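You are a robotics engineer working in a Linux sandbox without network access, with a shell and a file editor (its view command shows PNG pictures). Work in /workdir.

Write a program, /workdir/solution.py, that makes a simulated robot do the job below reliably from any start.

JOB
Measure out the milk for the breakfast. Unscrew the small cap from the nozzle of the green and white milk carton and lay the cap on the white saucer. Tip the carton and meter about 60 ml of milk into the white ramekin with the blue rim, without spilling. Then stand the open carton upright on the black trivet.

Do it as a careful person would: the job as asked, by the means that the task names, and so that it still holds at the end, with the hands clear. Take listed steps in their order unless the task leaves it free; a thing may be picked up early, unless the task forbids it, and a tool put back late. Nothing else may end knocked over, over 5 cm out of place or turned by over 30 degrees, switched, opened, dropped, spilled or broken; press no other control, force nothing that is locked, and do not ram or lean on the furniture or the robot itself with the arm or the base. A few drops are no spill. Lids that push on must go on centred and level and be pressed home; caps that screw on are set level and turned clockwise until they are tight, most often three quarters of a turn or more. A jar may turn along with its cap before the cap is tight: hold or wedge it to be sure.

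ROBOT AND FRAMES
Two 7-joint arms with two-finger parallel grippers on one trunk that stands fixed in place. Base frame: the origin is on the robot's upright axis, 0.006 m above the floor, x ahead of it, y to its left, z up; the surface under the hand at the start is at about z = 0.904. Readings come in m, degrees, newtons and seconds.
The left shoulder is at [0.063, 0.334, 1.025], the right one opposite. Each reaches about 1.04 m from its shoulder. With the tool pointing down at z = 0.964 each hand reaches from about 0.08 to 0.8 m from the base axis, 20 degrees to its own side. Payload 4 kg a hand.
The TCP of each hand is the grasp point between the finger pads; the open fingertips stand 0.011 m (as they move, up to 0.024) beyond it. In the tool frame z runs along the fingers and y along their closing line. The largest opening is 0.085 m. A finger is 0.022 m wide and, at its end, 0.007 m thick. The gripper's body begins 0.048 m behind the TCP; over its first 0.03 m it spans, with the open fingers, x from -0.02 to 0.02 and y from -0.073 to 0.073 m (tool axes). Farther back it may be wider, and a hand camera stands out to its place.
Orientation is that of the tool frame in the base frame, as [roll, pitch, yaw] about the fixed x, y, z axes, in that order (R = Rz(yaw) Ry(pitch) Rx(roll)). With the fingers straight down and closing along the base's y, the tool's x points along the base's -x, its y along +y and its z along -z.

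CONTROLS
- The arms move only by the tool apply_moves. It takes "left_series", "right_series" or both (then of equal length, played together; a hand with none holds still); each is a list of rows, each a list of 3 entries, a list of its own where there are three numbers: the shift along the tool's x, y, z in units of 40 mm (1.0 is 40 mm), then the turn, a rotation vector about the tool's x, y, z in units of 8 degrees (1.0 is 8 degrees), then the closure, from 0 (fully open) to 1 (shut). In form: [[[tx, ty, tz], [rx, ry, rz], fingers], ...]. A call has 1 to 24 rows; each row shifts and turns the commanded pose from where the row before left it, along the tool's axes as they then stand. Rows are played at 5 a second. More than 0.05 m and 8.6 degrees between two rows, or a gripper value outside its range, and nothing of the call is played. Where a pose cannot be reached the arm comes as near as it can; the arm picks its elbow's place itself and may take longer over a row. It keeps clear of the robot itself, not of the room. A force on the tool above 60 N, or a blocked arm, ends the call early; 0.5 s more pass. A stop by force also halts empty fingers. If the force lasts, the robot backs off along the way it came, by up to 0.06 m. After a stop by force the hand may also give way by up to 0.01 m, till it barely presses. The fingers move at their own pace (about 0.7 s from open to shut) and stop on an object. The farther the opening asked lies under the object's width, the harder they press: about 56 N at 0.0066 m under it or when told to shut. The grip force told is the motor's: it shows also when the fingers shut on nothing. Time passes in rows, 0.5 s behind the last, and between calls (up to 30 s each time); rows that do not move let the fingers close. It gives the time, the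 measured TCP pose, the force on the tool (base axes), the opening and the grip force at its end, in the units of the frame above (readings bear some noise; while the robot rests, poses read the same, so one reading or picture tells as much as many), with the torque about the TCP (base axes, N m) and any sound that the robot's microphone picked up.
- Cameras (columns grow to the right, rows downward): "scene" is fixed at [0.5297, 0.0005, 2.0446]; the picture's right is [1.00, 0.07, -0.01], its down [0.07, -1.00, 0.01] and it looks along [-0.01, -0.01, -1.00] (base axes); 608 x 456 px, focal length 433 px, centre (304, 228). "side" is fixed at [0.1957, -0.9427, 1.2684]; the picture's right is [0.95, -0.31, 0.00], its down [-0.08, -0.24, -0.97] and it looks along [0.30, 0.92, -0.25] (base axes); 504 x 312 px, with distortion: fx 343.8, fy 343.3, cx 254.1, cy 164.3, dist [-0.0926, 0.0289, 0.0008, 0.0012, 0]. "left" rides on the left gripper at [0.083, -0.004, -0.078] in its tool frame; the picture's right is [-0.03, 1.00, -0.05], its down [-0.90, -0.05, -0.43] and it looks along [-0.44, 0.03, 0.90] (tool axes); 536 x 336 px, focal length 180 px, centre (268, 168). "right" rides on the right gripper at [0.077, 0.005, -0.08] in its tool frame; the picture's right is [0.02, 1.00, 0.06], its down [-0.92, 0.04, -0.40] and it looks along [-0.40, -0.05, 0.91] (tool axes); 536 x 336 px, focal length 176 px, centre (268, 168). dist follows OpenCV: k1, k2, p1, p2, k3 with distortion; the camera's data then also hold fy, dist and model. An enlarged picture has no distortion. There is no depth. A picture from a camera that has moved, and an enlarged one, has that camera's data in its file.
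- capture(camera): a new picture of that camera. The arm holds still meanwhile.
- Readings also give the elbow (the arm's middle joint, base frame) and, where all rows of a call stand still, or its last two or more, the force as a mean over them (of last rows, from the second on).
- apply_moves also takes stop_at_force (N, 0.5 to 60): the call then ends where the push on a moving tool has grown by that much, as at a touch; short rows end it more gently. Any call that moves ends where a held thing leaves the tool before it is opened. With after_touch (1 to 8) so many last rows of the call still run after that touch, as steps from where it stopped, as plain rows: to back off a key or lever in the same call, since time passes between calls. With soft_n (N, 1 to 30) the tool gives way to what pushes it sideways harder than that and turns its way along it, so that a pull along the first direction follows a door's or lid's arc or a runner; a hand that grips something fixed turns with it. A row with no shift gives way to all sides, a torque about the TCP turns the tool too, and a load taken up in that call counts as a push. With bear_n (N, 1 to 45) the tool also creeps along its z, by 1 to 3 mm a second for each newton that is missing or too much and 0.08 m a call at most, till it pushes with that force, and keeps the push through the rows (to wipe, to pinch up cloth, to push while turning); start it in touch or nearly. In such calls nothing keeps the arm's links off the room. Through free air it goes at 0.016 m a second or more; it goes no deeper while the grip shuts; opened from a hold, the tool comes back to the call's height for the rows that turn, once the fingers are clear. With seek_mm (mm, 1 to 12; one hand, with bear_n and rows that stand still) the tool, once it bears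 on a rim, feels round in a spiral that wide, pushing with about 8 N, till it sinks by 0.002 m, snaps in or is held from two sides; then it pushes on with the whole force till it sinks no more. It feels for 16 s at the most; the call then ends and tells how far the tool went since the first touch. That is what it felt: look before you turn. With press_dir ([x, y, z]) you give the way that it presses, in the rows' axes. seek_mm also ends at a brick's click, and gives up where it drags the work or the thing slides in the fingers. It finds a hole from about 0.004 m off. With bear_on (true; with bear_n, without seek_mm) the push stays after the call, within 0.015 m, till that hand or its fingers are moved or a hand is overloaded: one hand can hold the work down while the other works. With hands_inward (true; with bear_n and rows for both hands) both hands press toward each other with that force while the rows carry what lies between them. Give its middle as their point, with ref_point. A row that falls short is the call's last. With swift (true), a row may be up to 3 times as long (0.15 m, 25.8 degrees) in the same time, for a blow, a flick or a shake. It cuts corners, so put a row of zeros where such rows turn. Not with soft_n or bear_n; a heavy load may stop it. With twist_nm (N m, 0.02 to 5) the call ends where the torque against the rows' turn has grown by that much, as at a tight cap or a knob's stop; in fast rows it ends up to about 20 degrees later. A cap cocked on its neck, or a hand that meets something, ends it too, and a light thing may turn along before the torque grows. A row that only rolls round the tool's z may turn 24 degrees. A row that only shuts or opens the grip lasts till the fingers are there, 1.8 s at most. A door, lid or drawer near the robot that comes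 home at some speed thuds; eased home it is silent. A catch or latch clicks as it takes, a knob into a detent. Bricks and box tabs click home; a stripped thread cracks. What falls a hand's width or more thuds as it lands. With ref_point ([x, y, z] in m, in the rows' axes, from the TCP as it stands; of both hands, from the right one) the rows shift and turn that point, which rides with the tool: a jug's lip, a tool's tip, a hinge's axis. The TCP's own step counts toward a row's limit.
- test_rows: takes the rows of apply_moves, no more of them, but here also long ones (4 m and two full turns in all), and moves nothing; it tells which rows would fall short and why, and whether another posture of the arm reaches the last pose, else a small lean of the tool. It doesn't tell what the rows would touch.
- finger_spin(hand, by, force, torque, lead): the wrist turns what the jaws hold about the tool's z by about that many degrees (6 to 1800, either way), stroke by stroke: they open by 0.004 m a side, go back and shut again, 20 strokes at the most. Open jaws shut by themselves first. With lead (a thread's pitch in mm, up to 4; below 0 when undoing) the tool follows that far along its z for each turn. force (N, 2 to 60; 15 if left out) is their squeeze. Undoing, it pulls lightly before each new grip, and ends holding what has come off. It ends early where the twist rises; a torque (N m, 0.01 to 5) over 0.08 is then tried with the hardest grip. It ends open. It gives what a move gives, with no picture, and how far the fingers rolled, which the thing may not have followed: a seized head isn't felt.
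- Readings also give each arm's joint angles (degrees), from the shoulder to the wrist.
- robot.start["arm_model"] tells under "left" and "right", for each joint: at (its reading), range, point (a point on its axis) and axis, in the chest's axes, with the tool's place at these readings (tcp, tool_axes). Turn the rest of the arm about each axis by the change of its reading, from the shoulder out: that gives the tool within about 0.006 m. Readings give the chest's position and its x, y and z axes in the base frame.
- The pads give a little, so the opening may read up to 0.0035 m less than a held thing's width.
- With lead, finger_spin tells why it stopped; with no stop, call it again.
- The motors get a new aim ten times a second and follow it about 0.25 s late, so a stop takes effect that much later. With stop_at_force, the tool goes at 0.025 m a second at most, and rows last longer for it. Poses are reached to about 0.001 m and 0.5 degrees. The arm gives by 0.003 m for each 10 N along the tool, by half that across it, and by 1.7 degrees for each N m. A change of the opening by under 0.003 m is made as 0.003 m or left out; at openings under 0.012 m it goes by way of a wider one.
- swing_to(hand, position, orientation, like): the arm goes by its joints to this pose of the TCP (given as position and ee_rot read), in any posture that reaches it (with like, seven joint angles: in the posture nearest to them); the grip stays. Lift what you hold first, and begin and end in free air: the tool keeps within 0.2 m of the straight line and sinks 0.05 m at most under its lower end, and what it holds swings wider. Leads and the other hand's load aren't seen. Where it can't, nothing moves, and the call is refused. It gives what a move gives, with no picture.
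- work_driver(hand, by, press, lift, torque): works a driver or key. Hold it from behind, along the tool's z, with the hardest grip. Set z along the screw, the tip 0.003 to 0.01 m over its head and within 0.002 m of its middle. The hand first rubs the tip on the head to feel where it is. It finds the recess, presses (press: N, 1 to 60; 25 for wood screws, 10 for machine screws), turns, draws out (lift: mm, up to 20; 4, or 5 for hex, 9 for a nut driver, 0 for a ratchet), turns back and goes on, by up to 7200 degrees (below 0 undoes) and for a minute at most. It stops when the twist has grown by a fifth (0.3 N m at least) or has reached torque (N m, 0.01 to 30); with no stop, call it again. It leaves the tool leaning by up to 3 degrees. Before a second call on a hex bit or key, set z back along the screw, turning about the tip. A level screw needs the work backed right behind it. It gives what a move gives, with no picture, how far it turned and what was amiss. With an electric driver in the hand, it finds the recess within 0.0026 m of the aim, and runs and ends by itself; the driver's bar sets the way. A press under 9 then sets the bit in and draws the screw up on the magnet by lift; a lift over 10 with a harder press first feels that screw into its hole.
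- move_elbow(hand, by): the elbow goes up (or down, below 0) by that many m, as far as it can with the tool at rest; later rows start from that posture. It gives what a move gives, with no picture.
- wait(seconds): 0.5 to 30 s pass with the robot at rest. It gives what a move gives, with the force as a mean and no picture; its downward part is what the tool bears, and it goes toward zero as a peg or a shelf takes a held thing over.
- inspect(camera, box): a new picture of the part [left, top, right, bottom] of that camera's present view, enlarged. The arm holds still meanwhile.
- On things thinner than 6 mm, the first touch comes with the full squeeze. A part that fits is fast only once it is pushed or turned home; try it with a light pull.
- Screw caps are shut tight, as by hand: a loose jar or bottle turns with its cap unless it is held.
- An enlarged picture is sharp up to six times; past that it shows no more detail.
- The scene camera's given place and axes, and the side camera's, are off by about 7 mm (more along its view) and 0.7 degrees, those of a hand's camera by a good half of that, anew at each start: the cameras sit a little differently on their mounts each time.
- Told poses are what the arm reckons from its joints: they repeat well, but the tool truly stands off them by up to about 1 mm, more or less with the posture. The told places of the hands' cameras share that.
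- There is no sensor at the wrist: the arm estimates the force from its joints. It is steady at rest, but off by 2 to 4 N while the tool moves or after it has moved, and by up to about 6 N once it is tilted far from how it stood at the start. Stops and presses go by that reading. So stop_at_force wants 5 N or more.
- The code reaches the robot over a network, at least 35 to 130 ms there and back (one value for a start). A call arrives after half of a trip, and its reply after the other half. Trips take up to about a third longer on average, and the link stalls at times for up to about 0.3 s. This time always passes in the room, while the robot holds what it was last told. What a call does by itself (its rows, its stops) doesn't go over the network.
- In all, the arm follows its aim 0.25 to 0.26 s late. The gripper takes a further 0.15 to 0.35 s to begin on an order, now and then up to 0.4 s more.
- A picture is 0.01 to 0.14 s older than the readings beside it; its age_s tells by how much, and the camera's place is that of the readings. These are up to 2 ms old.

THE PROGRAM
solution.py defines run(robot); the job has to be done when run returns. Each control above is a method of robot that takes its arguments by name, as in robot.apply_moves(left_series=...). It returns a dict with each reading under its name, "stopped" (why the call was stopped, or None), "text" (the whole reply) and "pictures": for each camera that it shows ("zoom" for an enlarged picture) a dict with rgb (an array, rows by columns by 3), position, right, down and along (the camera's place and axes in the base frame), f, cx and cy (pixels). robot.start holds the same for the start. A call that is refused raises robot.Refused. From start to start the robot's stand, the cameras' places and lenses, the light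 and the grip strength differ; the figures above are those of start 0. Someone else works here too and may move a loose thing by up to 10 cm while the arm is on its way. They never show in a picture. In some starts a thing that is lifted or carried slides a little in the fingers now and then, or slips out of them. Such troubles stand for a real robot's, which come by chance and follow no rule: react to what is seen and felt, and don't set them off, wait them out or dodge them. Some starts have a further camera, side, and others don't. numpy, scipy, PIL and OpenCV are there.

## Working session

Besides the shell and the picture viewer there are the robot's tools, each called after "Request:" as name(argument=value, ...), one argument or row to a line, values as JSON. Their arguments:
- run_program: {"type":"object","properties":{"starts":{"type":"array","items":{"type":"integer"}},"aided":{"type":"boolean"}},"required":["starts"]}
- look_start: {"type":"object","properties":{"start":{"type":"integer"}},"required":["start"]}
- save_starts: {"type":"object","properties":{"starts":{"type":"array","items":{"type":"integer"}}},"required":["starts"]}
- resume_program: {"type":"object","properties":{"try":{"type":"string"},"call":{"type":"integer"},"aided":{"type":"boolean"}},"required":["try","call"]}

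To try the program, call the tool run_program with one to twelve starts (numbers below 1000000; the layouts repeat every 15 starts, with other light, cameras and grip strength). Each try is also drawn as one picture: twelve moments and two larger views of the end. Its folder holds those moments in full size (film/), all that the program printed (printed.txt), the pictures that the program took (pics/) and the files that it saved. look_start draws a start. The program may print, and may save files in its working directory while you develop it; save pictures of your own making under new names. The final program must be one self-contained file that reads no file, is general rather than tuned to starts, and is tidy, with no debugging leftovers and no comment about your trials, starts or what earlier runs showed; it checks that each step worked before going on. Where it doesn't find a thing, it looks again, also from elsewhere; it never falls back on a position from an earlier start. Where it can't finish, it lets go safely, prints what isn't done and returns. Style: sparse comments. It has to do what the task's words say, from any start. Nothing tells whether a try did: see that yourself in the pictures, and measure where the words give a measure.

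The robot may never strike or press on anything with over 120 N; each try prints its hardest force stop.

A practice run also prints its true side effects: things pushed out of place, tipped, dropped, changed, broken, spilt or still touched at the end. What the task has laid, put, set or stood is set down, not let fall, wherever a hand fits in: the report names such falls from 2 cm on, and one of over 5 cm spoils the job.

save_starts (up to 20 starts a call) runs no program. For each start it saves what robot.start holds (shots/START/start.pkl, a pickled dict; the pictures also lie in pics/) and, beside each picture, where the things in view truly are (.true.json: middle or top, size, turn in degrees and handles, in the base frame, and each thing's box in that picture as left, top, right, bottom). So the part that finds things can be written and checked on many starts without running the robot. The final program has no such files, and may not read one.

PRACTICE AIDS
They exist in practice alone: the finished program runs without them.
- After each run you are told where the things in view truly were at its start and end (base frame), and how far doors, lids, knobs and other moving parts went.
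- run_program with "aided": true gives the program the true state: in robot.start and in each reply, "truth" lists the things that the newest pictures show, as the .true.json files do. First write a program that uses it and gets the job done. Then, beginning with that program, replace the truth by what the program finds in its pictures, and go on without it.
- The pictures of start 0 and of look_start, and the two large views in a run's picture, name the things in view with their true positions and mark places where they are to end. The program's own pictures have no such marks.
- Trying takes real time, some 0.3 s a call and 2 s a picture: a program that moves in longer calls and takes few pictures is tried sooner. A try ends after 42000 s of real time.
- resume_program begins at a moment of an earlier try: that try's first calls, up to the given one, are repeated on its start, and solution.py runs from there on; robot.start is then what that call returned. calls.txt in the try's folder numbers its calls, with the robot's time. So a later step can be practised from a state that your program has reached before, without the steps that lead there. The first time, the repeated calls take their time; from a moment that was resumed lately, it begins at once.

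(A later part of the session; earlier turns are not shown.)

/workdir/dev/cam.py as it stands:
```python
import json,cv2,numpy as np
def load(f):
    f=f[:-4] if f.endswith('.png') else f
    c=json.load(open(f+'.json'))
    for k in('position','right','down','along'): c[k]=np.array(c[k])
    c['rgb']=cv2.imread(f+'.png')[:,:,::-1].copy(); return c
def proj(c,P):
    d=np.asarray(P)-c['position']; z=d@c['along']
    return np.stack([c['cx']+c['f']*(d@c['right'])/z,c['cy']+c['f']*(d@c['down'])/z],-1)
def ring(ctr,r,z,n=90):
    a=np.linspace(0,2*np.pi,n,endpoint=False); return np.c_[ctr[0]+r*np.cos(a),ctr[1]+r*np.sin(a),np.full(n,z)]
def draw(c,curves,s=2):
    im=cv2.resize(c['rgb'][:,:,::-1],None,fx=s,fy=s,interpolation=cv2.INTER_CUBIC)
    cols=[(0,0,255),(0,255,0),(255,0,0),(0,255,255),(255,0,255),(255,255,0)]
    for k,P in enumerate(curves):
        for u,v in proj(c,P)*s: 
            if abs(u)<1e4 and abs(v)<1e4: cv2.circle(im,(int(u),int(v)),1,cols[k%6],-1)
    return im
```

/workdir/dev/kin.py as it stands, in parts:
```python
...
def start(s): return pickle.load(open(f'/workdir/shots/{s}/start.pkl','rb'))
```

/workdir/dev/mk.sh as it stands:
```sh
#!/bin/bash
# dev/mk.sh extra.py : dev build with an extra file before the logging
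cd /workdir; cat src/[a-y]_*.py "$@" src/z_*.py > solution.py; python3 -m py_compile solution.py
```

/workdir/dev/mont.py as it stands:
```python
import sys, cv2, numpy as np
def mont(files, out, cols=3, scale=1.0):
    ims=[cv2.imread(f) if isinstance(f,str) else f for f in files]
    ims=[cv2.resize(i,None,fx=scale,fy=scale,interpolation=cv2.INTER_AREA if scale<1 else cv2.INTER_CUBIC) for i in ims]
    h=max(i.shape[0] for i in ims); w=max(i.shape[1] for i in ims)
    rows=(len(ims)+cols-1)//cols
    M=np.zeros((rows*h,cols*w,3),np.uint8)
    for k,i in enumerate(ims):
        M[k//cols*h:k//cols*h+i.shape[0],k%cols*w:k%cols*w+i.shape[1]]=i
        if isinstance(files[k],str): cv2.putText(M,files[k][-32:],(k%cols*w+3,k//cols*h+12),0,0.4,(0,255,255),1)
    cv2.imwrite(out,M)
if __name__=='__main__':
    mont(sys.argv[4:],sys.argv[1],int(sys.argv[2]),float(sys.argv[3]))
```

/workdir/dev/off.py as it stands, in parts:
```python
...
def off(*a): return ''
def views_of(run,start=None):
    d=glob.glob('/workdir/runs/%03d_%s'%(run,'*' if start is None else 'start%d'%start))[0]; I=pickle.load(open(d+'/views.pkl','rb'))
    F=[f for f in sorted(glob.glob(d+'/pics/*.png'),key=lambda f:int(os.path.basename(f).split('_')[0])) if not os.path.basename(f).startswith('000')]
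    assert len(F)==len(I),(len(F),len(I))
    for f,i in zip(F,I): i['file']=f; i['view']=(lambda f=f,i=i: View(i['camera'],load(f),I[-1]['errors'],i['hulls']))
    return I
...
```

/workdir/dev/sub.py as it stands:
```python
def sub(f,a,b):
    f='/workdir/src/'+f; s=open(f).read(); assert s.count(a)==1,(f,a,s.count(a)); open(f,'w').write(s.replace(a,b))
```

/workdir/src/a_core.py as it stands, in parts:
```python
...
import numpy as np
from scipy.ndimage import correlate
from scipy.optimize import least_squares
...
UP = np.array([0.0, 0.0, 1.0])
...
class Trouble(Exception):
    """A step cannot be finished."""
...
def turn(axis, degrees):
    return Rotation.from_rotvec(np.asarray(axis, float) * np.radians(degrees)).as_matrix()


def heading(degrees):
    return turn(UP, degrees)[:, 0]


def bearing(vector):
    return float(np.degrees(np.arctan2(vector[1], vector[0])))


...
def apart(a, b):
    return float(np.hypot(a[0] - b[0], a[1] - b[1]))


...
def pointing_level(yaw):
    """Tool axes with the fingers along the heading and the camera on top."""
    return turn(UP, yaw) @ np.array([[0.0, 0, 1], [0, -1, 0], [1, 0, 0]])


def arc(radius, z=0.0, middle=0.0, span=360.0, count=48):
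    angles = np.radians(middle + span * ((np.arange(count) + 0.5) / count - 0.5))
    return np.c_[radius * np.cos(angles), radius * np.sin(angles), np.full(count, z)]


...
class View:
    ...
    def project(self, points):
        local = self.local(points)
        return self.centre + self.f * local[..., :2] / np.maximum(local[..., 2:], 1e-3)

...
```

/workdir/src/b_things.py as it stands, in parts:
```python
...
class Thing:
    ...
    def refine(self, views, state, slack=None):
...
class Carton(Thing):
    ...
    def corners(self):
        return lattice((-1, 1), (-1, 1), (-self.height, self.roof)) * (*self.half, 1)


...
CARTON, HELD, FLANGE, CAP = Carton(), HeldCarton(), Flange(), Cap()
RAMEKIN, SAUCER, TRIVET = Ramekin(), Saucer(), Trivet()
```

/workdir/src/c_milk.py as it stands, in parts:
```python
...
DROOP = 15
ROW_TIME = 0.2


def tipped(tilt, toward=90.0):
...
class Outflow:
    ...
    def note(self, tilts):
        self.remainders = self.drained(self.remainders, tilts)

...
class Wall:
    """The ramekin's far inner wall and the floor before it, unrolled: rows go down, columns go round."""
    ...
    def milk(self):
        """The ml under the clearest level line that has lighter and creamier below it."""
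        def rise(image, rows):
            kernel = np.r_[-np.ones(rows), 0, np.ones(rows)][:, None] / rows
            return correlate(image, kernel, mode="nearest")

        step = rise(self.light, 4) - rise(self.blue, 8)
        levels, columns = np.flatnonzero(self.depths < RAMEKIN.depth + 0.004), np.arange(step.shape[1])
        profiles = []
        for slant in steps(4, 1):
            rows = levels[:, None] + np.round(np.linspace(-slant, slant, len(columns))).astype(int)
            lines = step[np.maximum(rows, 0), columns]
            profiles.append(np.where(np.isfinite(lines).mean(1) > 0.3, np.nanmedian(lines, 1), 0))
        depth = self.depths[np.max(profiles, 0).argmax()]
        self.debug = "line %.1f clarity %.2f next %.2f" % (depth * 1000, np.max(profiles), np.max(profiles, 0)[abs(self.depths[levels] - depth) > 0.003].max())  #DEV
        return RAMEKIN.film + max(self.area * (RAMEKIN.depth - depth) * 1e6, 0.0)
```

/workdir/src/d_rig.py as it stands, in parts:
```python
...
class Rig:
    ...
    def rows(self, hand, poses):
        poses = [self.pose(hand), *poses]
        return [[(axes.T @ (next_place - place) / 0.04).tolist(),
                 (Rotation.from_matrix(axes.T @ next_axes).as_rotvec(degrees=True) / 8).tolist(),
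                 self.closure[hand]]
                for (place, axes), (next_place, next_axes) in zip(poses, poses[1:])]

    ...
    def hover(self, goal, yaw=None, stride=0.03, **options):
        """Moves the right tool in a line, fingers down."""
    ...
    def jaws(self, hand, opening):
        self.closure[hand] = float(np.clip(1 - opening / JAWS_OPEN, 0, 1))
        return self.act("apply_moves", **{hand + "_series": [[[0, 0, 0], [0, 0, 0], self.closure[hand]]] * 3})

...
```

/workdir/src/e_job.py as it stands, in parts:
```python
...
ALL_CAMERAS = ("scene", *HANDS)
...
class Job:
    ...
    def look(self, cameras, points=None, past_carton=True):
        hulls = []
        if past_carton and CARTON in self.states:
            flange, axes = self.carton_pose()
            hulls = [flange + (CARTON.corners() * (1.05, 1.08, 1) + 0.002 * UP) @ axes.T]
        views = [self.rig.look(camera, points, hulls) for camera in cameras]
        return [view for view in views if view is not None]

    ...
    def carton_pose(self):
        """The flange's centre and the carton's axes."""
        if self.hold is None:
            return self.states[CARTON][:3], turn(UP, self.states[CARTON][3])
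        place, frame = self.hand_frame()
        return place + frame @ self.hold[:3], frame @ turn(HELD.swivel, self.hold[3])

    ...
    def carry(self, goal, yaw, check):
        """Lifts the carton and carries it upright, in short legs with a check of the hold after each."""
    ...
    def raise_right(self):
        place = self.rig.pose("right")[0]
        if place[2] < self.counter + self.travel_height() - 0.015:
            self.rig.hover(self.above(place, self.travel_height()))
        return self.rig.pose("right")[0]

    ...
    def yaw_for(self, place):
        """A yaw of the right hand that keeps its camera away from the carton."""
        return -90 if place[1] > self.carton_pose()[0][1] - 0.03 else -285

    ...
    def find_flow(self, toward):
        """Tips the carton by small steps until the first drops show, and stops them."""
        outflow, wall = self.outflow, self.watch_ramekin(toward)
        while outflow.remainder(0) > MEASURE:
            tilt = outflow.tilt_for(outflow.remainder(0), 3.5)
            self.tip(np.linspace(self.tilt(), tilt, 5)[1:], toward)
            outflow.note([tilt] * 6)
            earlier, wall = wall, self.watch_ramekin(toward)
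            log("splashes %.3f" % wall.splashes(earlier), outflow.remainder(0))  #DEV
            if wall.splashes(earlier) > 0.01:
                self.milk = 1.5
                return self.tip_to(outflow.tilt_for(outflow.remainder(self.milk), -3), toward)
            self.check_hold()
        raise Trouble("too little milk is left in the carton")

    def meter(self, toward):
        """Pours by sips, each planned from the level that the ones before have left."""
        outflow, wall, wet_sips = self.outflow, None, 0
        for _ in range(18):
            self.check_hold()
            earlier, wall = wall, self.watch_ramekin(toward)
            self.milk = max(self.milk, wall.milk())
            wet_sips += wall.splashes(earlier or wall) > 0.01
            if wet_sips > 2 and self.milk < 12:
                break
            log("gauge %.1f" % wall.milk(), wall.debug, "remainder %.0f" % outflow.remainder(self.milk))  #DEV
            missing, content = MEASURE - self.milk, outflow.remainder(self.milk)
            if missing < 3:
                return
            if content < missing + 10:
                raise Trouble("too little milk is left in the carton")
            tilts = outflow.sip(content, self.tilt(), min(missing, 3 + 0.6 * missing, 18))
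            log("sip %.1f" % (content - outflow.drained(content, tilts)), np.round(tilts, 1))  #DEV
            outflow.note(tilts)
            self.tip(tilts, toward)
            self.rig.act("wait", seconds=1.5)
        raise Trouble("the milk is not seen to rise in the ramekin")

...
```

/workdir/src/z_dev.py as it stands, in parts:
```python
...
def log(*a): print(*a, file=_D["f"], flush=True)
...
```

View /workdir/dev/o.png

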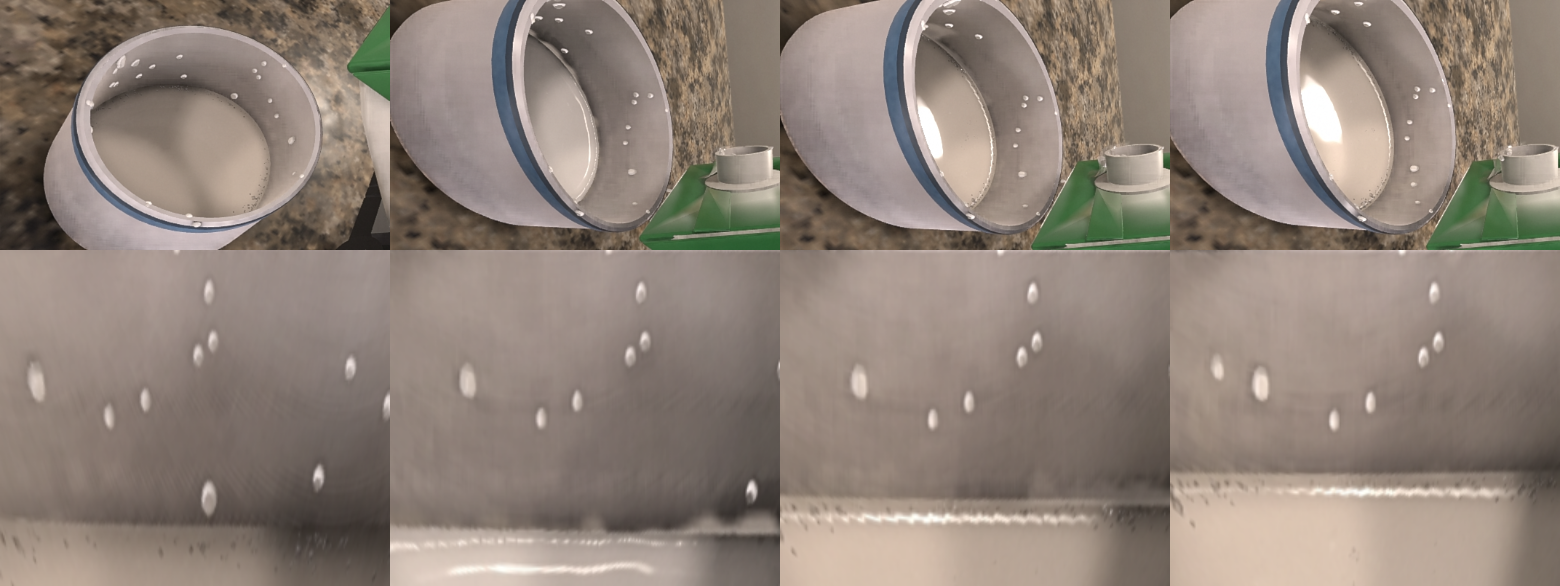

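```bash
cd /workdir && cat > dev/t24.py <<'EOF'
exec(open('/workdir/dev/off.py').read())
G=pickle.load(open('dev/walls.pkl','rb')) if os.path.exists('dev/walls.pkl') else {}
for r in map(int,sys.argv[1:]):
  for d in sorted(glob.glob('/workdir/runs/%03d_*'%r)):
    s=int(d.split('start')[1]); out=[]
    for i in views_of(r,s):
        if 'watch_ramekin' not in i['stack'] or 'meter' not in i['stack']: continue
        p=np.array(i['now']['left_position']); F=Rotation.from_euler('xyz',i['now']['left_ee_rot'],degrees=True).as_matrix()@pointing_level(0).T
        R=F@turn((0,1,0),i['hold'][3]); v=i['view'](); v.hulls=[*v.hulls,p+F@i['hold'][:3]+(CARTON.corners()*(1.05,1.08,1)+0.002*UP)@R.T]
        f=RAMEKIN.refine([v],i['states']['ramekin'],(0.003,0.003,0.001,0)); facing=bearing(R[:,2])-90
        w=Wall(v,f,facing); P=f[:3]+arc(f[3]-RAMEKIN.wall,0,facing,130,260)-w.depths[:,None,None]*UP
        out.append(dict(w.__dict__,im=cv2.remap(v.rgb,v.project(P).astype(np.float32),None,cv2.INTER_LINEAR)[:,:,::-1].astype(np.uint8)))
    G[r,s]=out
pickle.dump(G,open('dev/walls.pkl','wb'))
EOF
python3 dev/t24.py 13 17
cat > /tmp/p.py <<'EOF'
import sys; sys.path.insert(0,'/workdir/dev')
from sub import sub
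sub('a_core.py','from scipy.ndimage import correlate','from scipy.ndimage import correlate, grey_opening')
sub('c_milk.py','''        step = rise(self.light, 4) - rise(self.blue, 8)
''','''        without_glints = grey_opening(np.nan_to_num(self.light, nan=9), (12, 1))
        step = rise(without_glints, 4) - rise(self.blue, 8)
''')
EOF
cat > dev/t25.py <<'EOF'
exec(open('/workdir/dev/off.py').read())
G=pickle.load(open('dev/walls.pkl','rb'))
for k,L in G.items():
    if len(sys.argv)>1 and str(k[0]) not in sys.argv[1:]: continue
    o=[]
    for d in L:
        w=Wall.__new__(Wall); w.__dict__.update(d); m=w.milk(); t=w.debug.split(); o.append('%.1f(%s/%s)'%(m,t[3][1:],t[5][1:]))
    print(k,*o)
EOF
python3 dev/t25.py; python3 /tmp/p.py; echo; python3 dev/t25.py
```

```text
(13, 10) 7.5(.10/.03) 24.0(.20/.08) 39.3(.25/.08) 53.4(.25/.08) 64.0(.27/.08)
(13, 12) 5.1(.07/.05) 7.5(.06/.04) 32.2(.20/.16) 53.4(.21/.14) 65.1(.22/.12)
(13, 13) 4.2(.09/.04) 27.5(.15/.08) 45.1(.17/.08) 56.9(.16/.07) 64.0(.20/.08)
(13, 14) 5.1(.06/.05) 20.4(.18/.08) 40.4(.26/.07) 54.5(.25/.08) 58.1(.28/.07) 66.3(.31/.08)
(13, 25) 4.2(.07/.06) 20.4(.15/.10)
(13, 28) 4.2(.08/.04) 5.1(.11/.03) 48.7(.20/.09) 61.6(.19/.12) 67.5(.23/.14)
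(13, 29) 4.2(.11/.01) 29.8(.26/.05) 47.5(.29/.05) 59.3(.27/.06) 65.1(.28/.05)
(13, 7) 4.2(.06/.05) 6.3(.10/.03) 48.7(.20/.09) 65.1(.23/.09)
(17, 25) 4.2(.06/.04) 5.1(.11/.02) 33.4(.19/.11) 49.8(.19/.11) 58.1(.20/.10)
(17, 30) 4.2(.06/.04) 5.1(.10/.02) 33.4(.20/.14) 48.7(.21/.12) 58.1(.24/.11)
(17, 31) 6.3(.06/.02) 6.3(.10/.02) 29.8(.18/.08) 47.5(.20/.08) 56.9(.20/.08) 60.4(.21/.09)
(17, 32) 4.2(.07/.04) 5.1(.09/.01) 26.3(.18/.07) 42.8(.18/.07) 52.2(.19/.07) 60.4(.21/.08)
(17, 33) 5.1(.11/.05) 5.1(.09/.01) 22.8(.22/.08) 36.9(.26/.08) 52.2(.26/.07) 60.4(.29/.07)
(17, 34) 4.2(.08/.02) 21.6(.19/.10) 34.5(.23/.11) 55.7(.22/.11) 59.3(.23/.10)
(17, 35) 4.2(.06/.05) 6.3(.09/.02) 33.4(.17/.09) 49.8(.18/.08) 58.1(.21/.09)
(17, 36) 5.1(.09/.02) 7.5(.10/.04) 32.2(.20/.09) 49.8(.21/.09) 58.1(.23/.09)
(17, 38) 4.2(.11/.03) 19.3(.15/.09) 27.5(.25/.08) 38.1(.20/.16) 69.8(.26/.07)
(17, 39) 4.2(.11/.02) 4.2(.07/.02) 44.0(.21/.12) 55.7(.20/.11) 61.6(.25/.14)

(13, 10) 6.3(.09/.02) 25.1(.19/.09) 39.3(.24/.08) 53.4(.25/.08) 64.0(.27/.08)
(13, 12) 4.2(.07/.04) 7.5(.06/.04) 44.0(.17/.06) 65.1(.20/.06) 75.7(.22/.06)
(13, 13) 4.2(.08/.03) 27.5(.13/.08) 46.3(.15/.08) 56.9(.15/.07) 64.0(.20/.07)
(13, 14) 5.1(.06/.04) 20.4(.17/.08) 40.4(.24/.07) 54.5(.23/.07) 59.3(.27/.07) 66.3(.29/.07)
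(13, 25) 4.2(.06/.04) 7.5(.11/.08)
(13, 28) 4.2(.07/.04) 6.3(.10/.03) 49.8(.13/.08) 61.6(.14/.07) 67.5(.19/.06)
(13, 29) 5.1(.10/.01) 29.8(.25/.05) 47.5(.27/.05) 59.3(.26/.05) 65.1(.27/.04)
(13, 7) 4.2(.06/.05) 7.5(.10/.03) 48.7(.19/.09) 65.1(.23/.09)
(17, 25) 4.2(.06/.04) 5.1(.10/.01) 33.4(.17/.10) 49.8(.17/.10) 58.1(.20/.09)
(17, 30) 4.2(.06/.04) 4.2(.09/.01) 34.5(.15/.10) 48.7(.17/.06) 58.1(.20/.05)
(17, 31) 6.3(.05/.02) 6.3(.09/.01) 31.0(.17/.08) 46.3(.19/.07) 56.9(.19/.08) 61.6(.20/.08)
(17, 32) 5.1(.06/.04) 6.3(.08/.01) 27.5(.16/.07) 42.8(.16/.07) 53.4(.18/.07) 60.4(.20/.07)
(17, 33) 5.1(.11/.04) 6.3(.07/.01) 22.8(.21/.08) 36.9(.24/.08) 52.2(.24/.08) 61.6(.28/.07)
(17, 34) 4.2(.07/.01) 21.6(.18/.09) 35.7(.23/.10) 55.7(.21/.07) 60.4(.22/.07)
(17, 35) 4.2(.06/.04) 6.3(.09/.01) 34.5(.12/.09) 51.0(.14/.08) 58.1(.17/.09)
(17, 36) 6.3(.08/.01) 8.7(.10/.04) 32.2(.20/.09) 48.7(.20/.09) 58.1(.23/.09)
(17, 38) 5.1(.11/.02) 20.4(.12/.09) 27.5(.25/.03) 51.0(.16/.05) 69.8(.25/.05)
(17, 39) 5.1(.10/.01) 5.1(.07/.01) 44.0(.19/.09) 55.7(.16/.08) 61.6(.23/.08)
```

```bash
cd /workdir && cat > dev/t26.py <<'EOF'
exec(open('/workdir/dev/off.py').read())
G=pickle.load(open('dev/walls.pkl','rb')); rows=[]
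keys=[tuple(map(int,a.split('/'))) for a in sys.argv[1:]]
keys=[k for q in keys for k in G if k[:len(q)]==q]
for k in keys:
    o=[]
    L=G[k][1:]; L=L if len(L)<=4 else [L[0],L[1],L[-2],L[-1]] if len(L)>5 else L[-4:]
    for d in L:
        w=Wall.__new__(Wall); w.__dict__.update(d); m=w.milk(); y=int(round((float(w.debug.split()[1])-12)*4))
        im=d['im'].astype(np.float32); a=im[80:185]; im=np.clip((im-a.mean())*1.6+140,0,255).astype(np.uint8)
        im[y,:14]=im[y,-14:]=(0,0,255); im=cv2.resize(im[80:185],(190,105),interpolation=cv2.INTER_AREA)
        cv2.putText(im,'%d/%d %.0f'%(*k,m),(30,10),0,.38,(0,255,255)); o.append(im)
    rows.append(np.hstack(o+[o[0]*0]*(4-len(o))))
if len(rows)%2: rows.append(rows[0]*0)
cv2.imwrite('dev/o.png',np.vstack([np.hstack([a,a[:,:8]*0,b]) for a,b in zip(rows[::2],rows[1::2])]))
EOF
python3 dev/t26.py 13 17
```

```text
(no output)
```

View /workdir/dev/o.png

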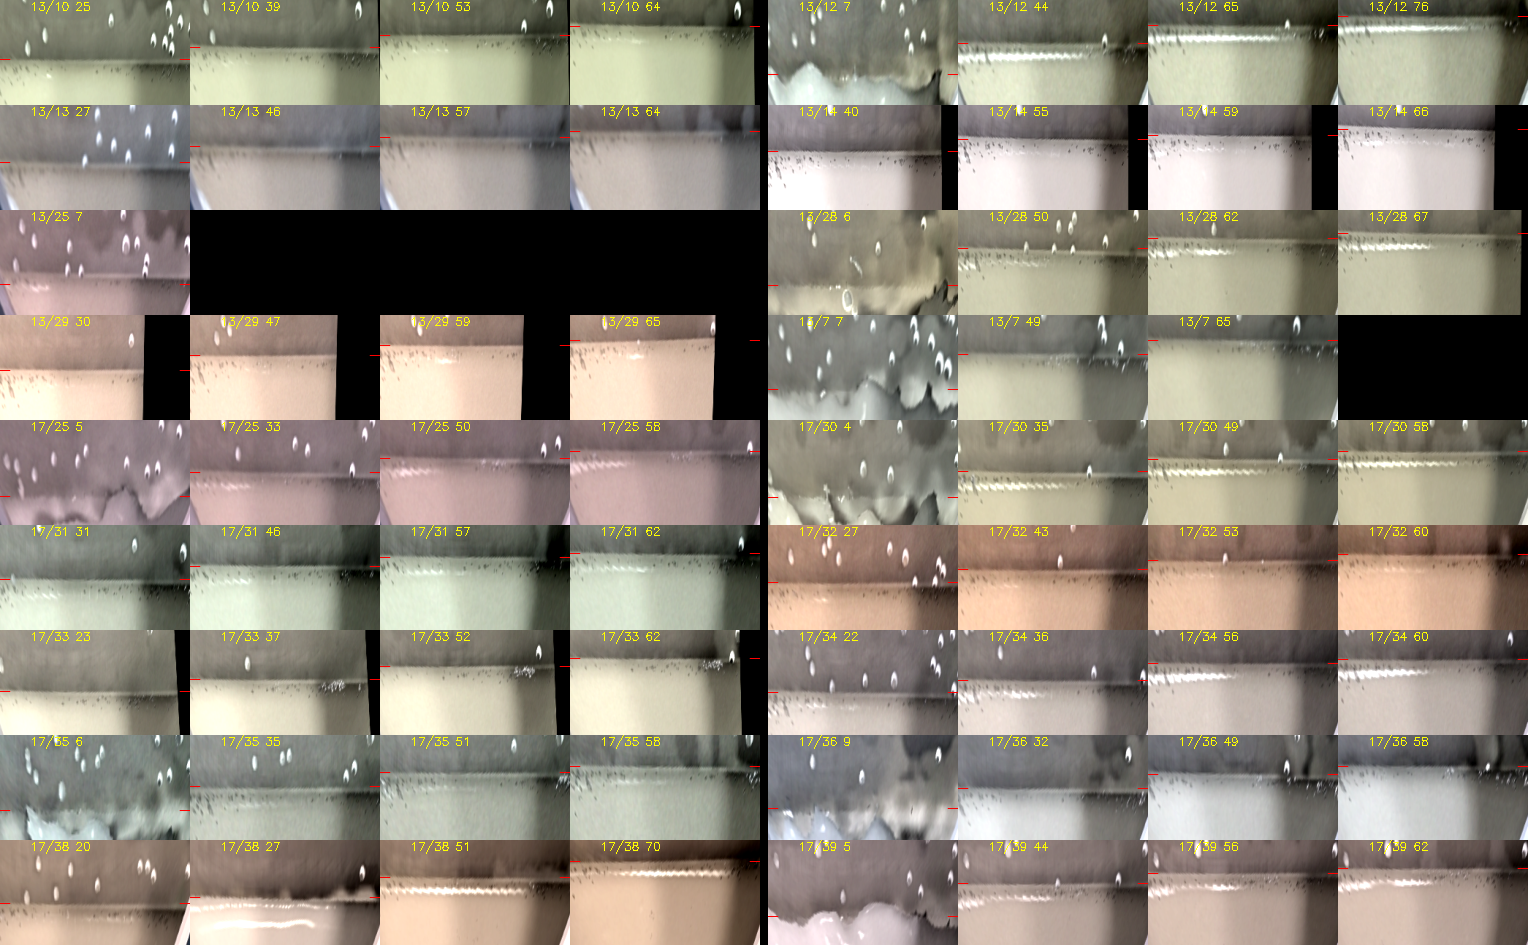

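```bash
cd /workdir && cat > /tmp/p.py <<'EOF'
import sys,re; sys.path.insert(0,'/workdir/dev')
from sub import sub
s=open('/workdir/src/c_milk.py').read()
i=s.index('        depth = self.depths[np.max(profiles, 0).argmax()]'); j=s.index('        return RAMEKIN.film')
s=s[:i]+'''        clarity = np.max(profiles, 0)
        level = clarity.argmax()
        above = np.maximum(level - np.arange(6, 18), 0)  # the meniscus shows a second line under its true edge
        if clarity[above].max() > max(0.45 * clarity[level], 0.06):
            level = above[clarity[above].argmax()]
        depth = self.depths[level]
        self.debug = "line %.1f clarity %.2f above %.2f" % (depth * 1000, clarity[level], clarity[:max(level - 6, 1)].max())  #DEV
'''+s[j:]
open('/workdir/src/c_milk.py','w').write(s)
EOF
python3 /tmp/p.py; python3 dev/t25.py
```

```text
(13, 10) 6.3(.09/.02) 25.1(.19/.00) 39.3(.24/.00) 53.4(.25/.00) 64.0(.27/.00)
(13, 12) 4.2(.07/.00) 7.5(.06/.02) 44.0(.17/.00) 65.1(.20/.00) 75.7(.22/.00)
(13, 13) 4.2(.08/.02) 27.5(.13/.01) 46.3(.15/.01) 56.9(.15/.01) 64.0(.20/.01)
(13, 14) 5.1(.06/0.00) 20.4(.17/.01) 40.4(.24/.00) 54.5(.23/.00) 59.3(.27/.00) 66.3(.29/.00)
(13, 25) 4.2(.06/.00) 22.8(.08/.01)
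(13, 28) 4.2(.07/.00) 6.3(.10/.02) 49.8(.13/.01) 61.6(.14/.02) 67.5(.19/.01)
(13, 29) 5.1(.10/.01) 29.8(.25/.00) 47.5(.27/.01) 59.3(.26/.01) 65.1(.27/.01)
(13, 7) 4.2(.06/.00) 7.5(.10/.03) 48.7(.19/.01) 65.1(.23/.01)
(17, 25) 4.2(.06/.01) 5.1(.10/.03) 33.4(.17/.01) 49.8(.17/.01) 58.1(.20/.00)
(17, 30) 4.2(.06/.00) 4.2(.09/.02) 34.5(.15/.01) 48.7(.17/.01) 58.1(.20/.01)
(17, 31) 6.3(.05/.00) 6.3(.09/.03) 31.0(.17/.00) 46.3(.19/.00) 56.9(.19/.01) 61.6(.20/.01)
(17, 32) 5.1(.06/.00) 6.3(.08/.02) 27.5(.16/.00) 42.8(.16/.01) 53.4(.18/.00) 60.4(.20/.00)
(17, 33) 5.1(.11/.00) 6.3(.07/.02) 22.8(.21/.00) 36.9(.24/.01) 52.2(.24/.00) 61.6(.28/.01)
(17, 34) 4.2(.07/.02) 21.6(.18/.00) 35.7(.23/.00) 55.7(.21/.00) 60.4(.22/.00)
(17, 35) 4.2(.06/.00) 6.3(.09/.03) 34.5(.12/.01) 51.0(.14/.01) 58.1(.17/.01)
(17, 36) 6.3(.08/.04) 8.7(.10/.04) 32.2(.20/.01) 48.7(.20/.02) 58.1(.23/.00)
(17, 38) 5.1(.11/.02) 20.4(.12/.00) 27.5(.25/.04) 51.0(.16/.01) 69.8(.25/.00)
(17, 39) 5.1(.10/.02) 5.1(.07/.05) 44.0(.19/.00) 55.7(.16/.01) 61.6(.23/.00)
```

```bash
cd /workdir && cat > /tmp/p.py <<'EOF'
import sys,re; sys.path.insert(0,'/workdir/dev')
from sub import sub
sub('c_milk.py','''        return RAMEKIN.film + max(self.area * (RAMEKIN.depth - depth) * 1e6, 0.0)
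''','''        milk = RAMEKIN.film + self.area * (RAMEKIN.depth - depth) * 1e6
        return milk if milk > PUDDLE else 0.0
''')
sub('c_milk.py','''ROW_TIME = 0.2
''','''ROW_TIME = 0.2
FIRST_DROPS, PUDDLE = 2.5, 9.0  # ml, too little to show a level
''')
sub('e_job.py','self.milk = 1.5','self.milk = FIRST_DROPS')
sub('e_job.py','wet_sips > 2 and self.milk < 12','wet_sips > 3 and self.milk <= PUDDLE')
sub('e_job.py','''            outflow.note(tilts)
''','''            outflow.note(tilts)
            self.milk = max(self.milk, PUDDLE)
''')
EOF
python3 /tmp/p.py; cp -r src dev/src_v17; cat > dev/x_faults.py <<'EOF'


_LAY = {0: (0.583, -0.146), 1: (0.509, -0.207), 2: (0.528, -0.227), 3: (0.535, -0.157), 4: (0.557, -0.172), 5: (0.569, -0.214), 6: (0.535, -0.166), 8: (0.551, -0.199), 9: (0.579, -0.14)}
_plain_run = run
def run(robot):
    c = [t for t in robot.start["truth"] if t["name"] == "shelf stable milk carton"][0]["centre"]
    k = [k for k, p in _LAY.items() if apart(p, c) < 0.003]; k = k[0] if k else None
    log("FAULT layout", k); once = set()
    def first(key):
        if key in once: return False
        once.add(key); log("FAULT", key); return True
    if k == 0:
        def present_cap(self):
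            (flange, axes), shoulder = self.carton_pose(), self.rig.shoulder["right"]
            if first("present"): self.carry(shoulder + 0.48 * heading(bearing(flange - shoulder)), bearing(axes[:, 0]), self.check_hold)
        Job.present_cap = present_cap
    if k in (1, 2, 8, 9):
        lay = Job.lay_cap
        def lay_cap(self):
            if first("drop"):
                if k != 2:
                    self.raise_right(); s = self.states[SAUCER]; p = s[:3] + {1: (0.09, -0.06, 0), 8: (-0.02, -0.12, 0), 9: (0.03, 0.06, 0)}[k]
                    self.rig.hover(self.above(p, 0.24), self.yaw_for(s))
                    if k != 9: self.rig.hover(self.above(p, 0.08))
                self.rig.jaws("right", 0.042); self.rig.jaws("right", 0.021)
            return lay(self)
        Job.lay_cap = lay_cap
    if k == 3:
        stayed = Job.stayed
        def st(self, thing, within, cameras=ALL_CAMERAS):
            if first(thing.name): self.states[thing] = self.states[thing] + (0.05, -0.06, 0, 0)
            return stayed(self, thing, within, cameras)
        Job.stayed = st
        watch = Job.watch_ramekin; n = [0]
        def wr(self, toward):
            n[0] += 1
            if n[0] == 4 and first("moved under the nozzle"): self.states[RAMEKIN] = self.states[RAMEKIN] + (0.03, 0.0, 0, 0)
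            return watch(self, toward)
        Job.watch_ramekin = wr
    if k == 4:
        search, confirm = Job.search, Job.confirm; cnt = {}
        def se(self, thing):
            key = (thing.name, self.hold is None); cnt[key] = cnt.get(key, 0) + 1
            if key in (("saucer", True), ("trivet", False), ("saucer", False)) and cnt[key] <= (4 if key[1] else 2): log("FAULT search", key); self.look(("right",)); return False
            return search(self, thing)
        def co(self, thing, state, cameras):
            if thing in (TRIVET, SAUCER) and self.hold is not None and first("lose " + thing.name): return False
            return confirm(self, thing, state, cameras)
        Job.search, Job.confirm = se, co
    if k == 5:
        def lay_cap(self): raise Trouble("test")
        Job.lay_cap = lay_cap
    if k == 6:
        def find_flow(self, toward): raise Trouble("test")
        Job.find_flow = find_flow
    _plain_run(robot)
EOF
dev/mk.sh dev/x_faults.py
```

```text
(no output)
```

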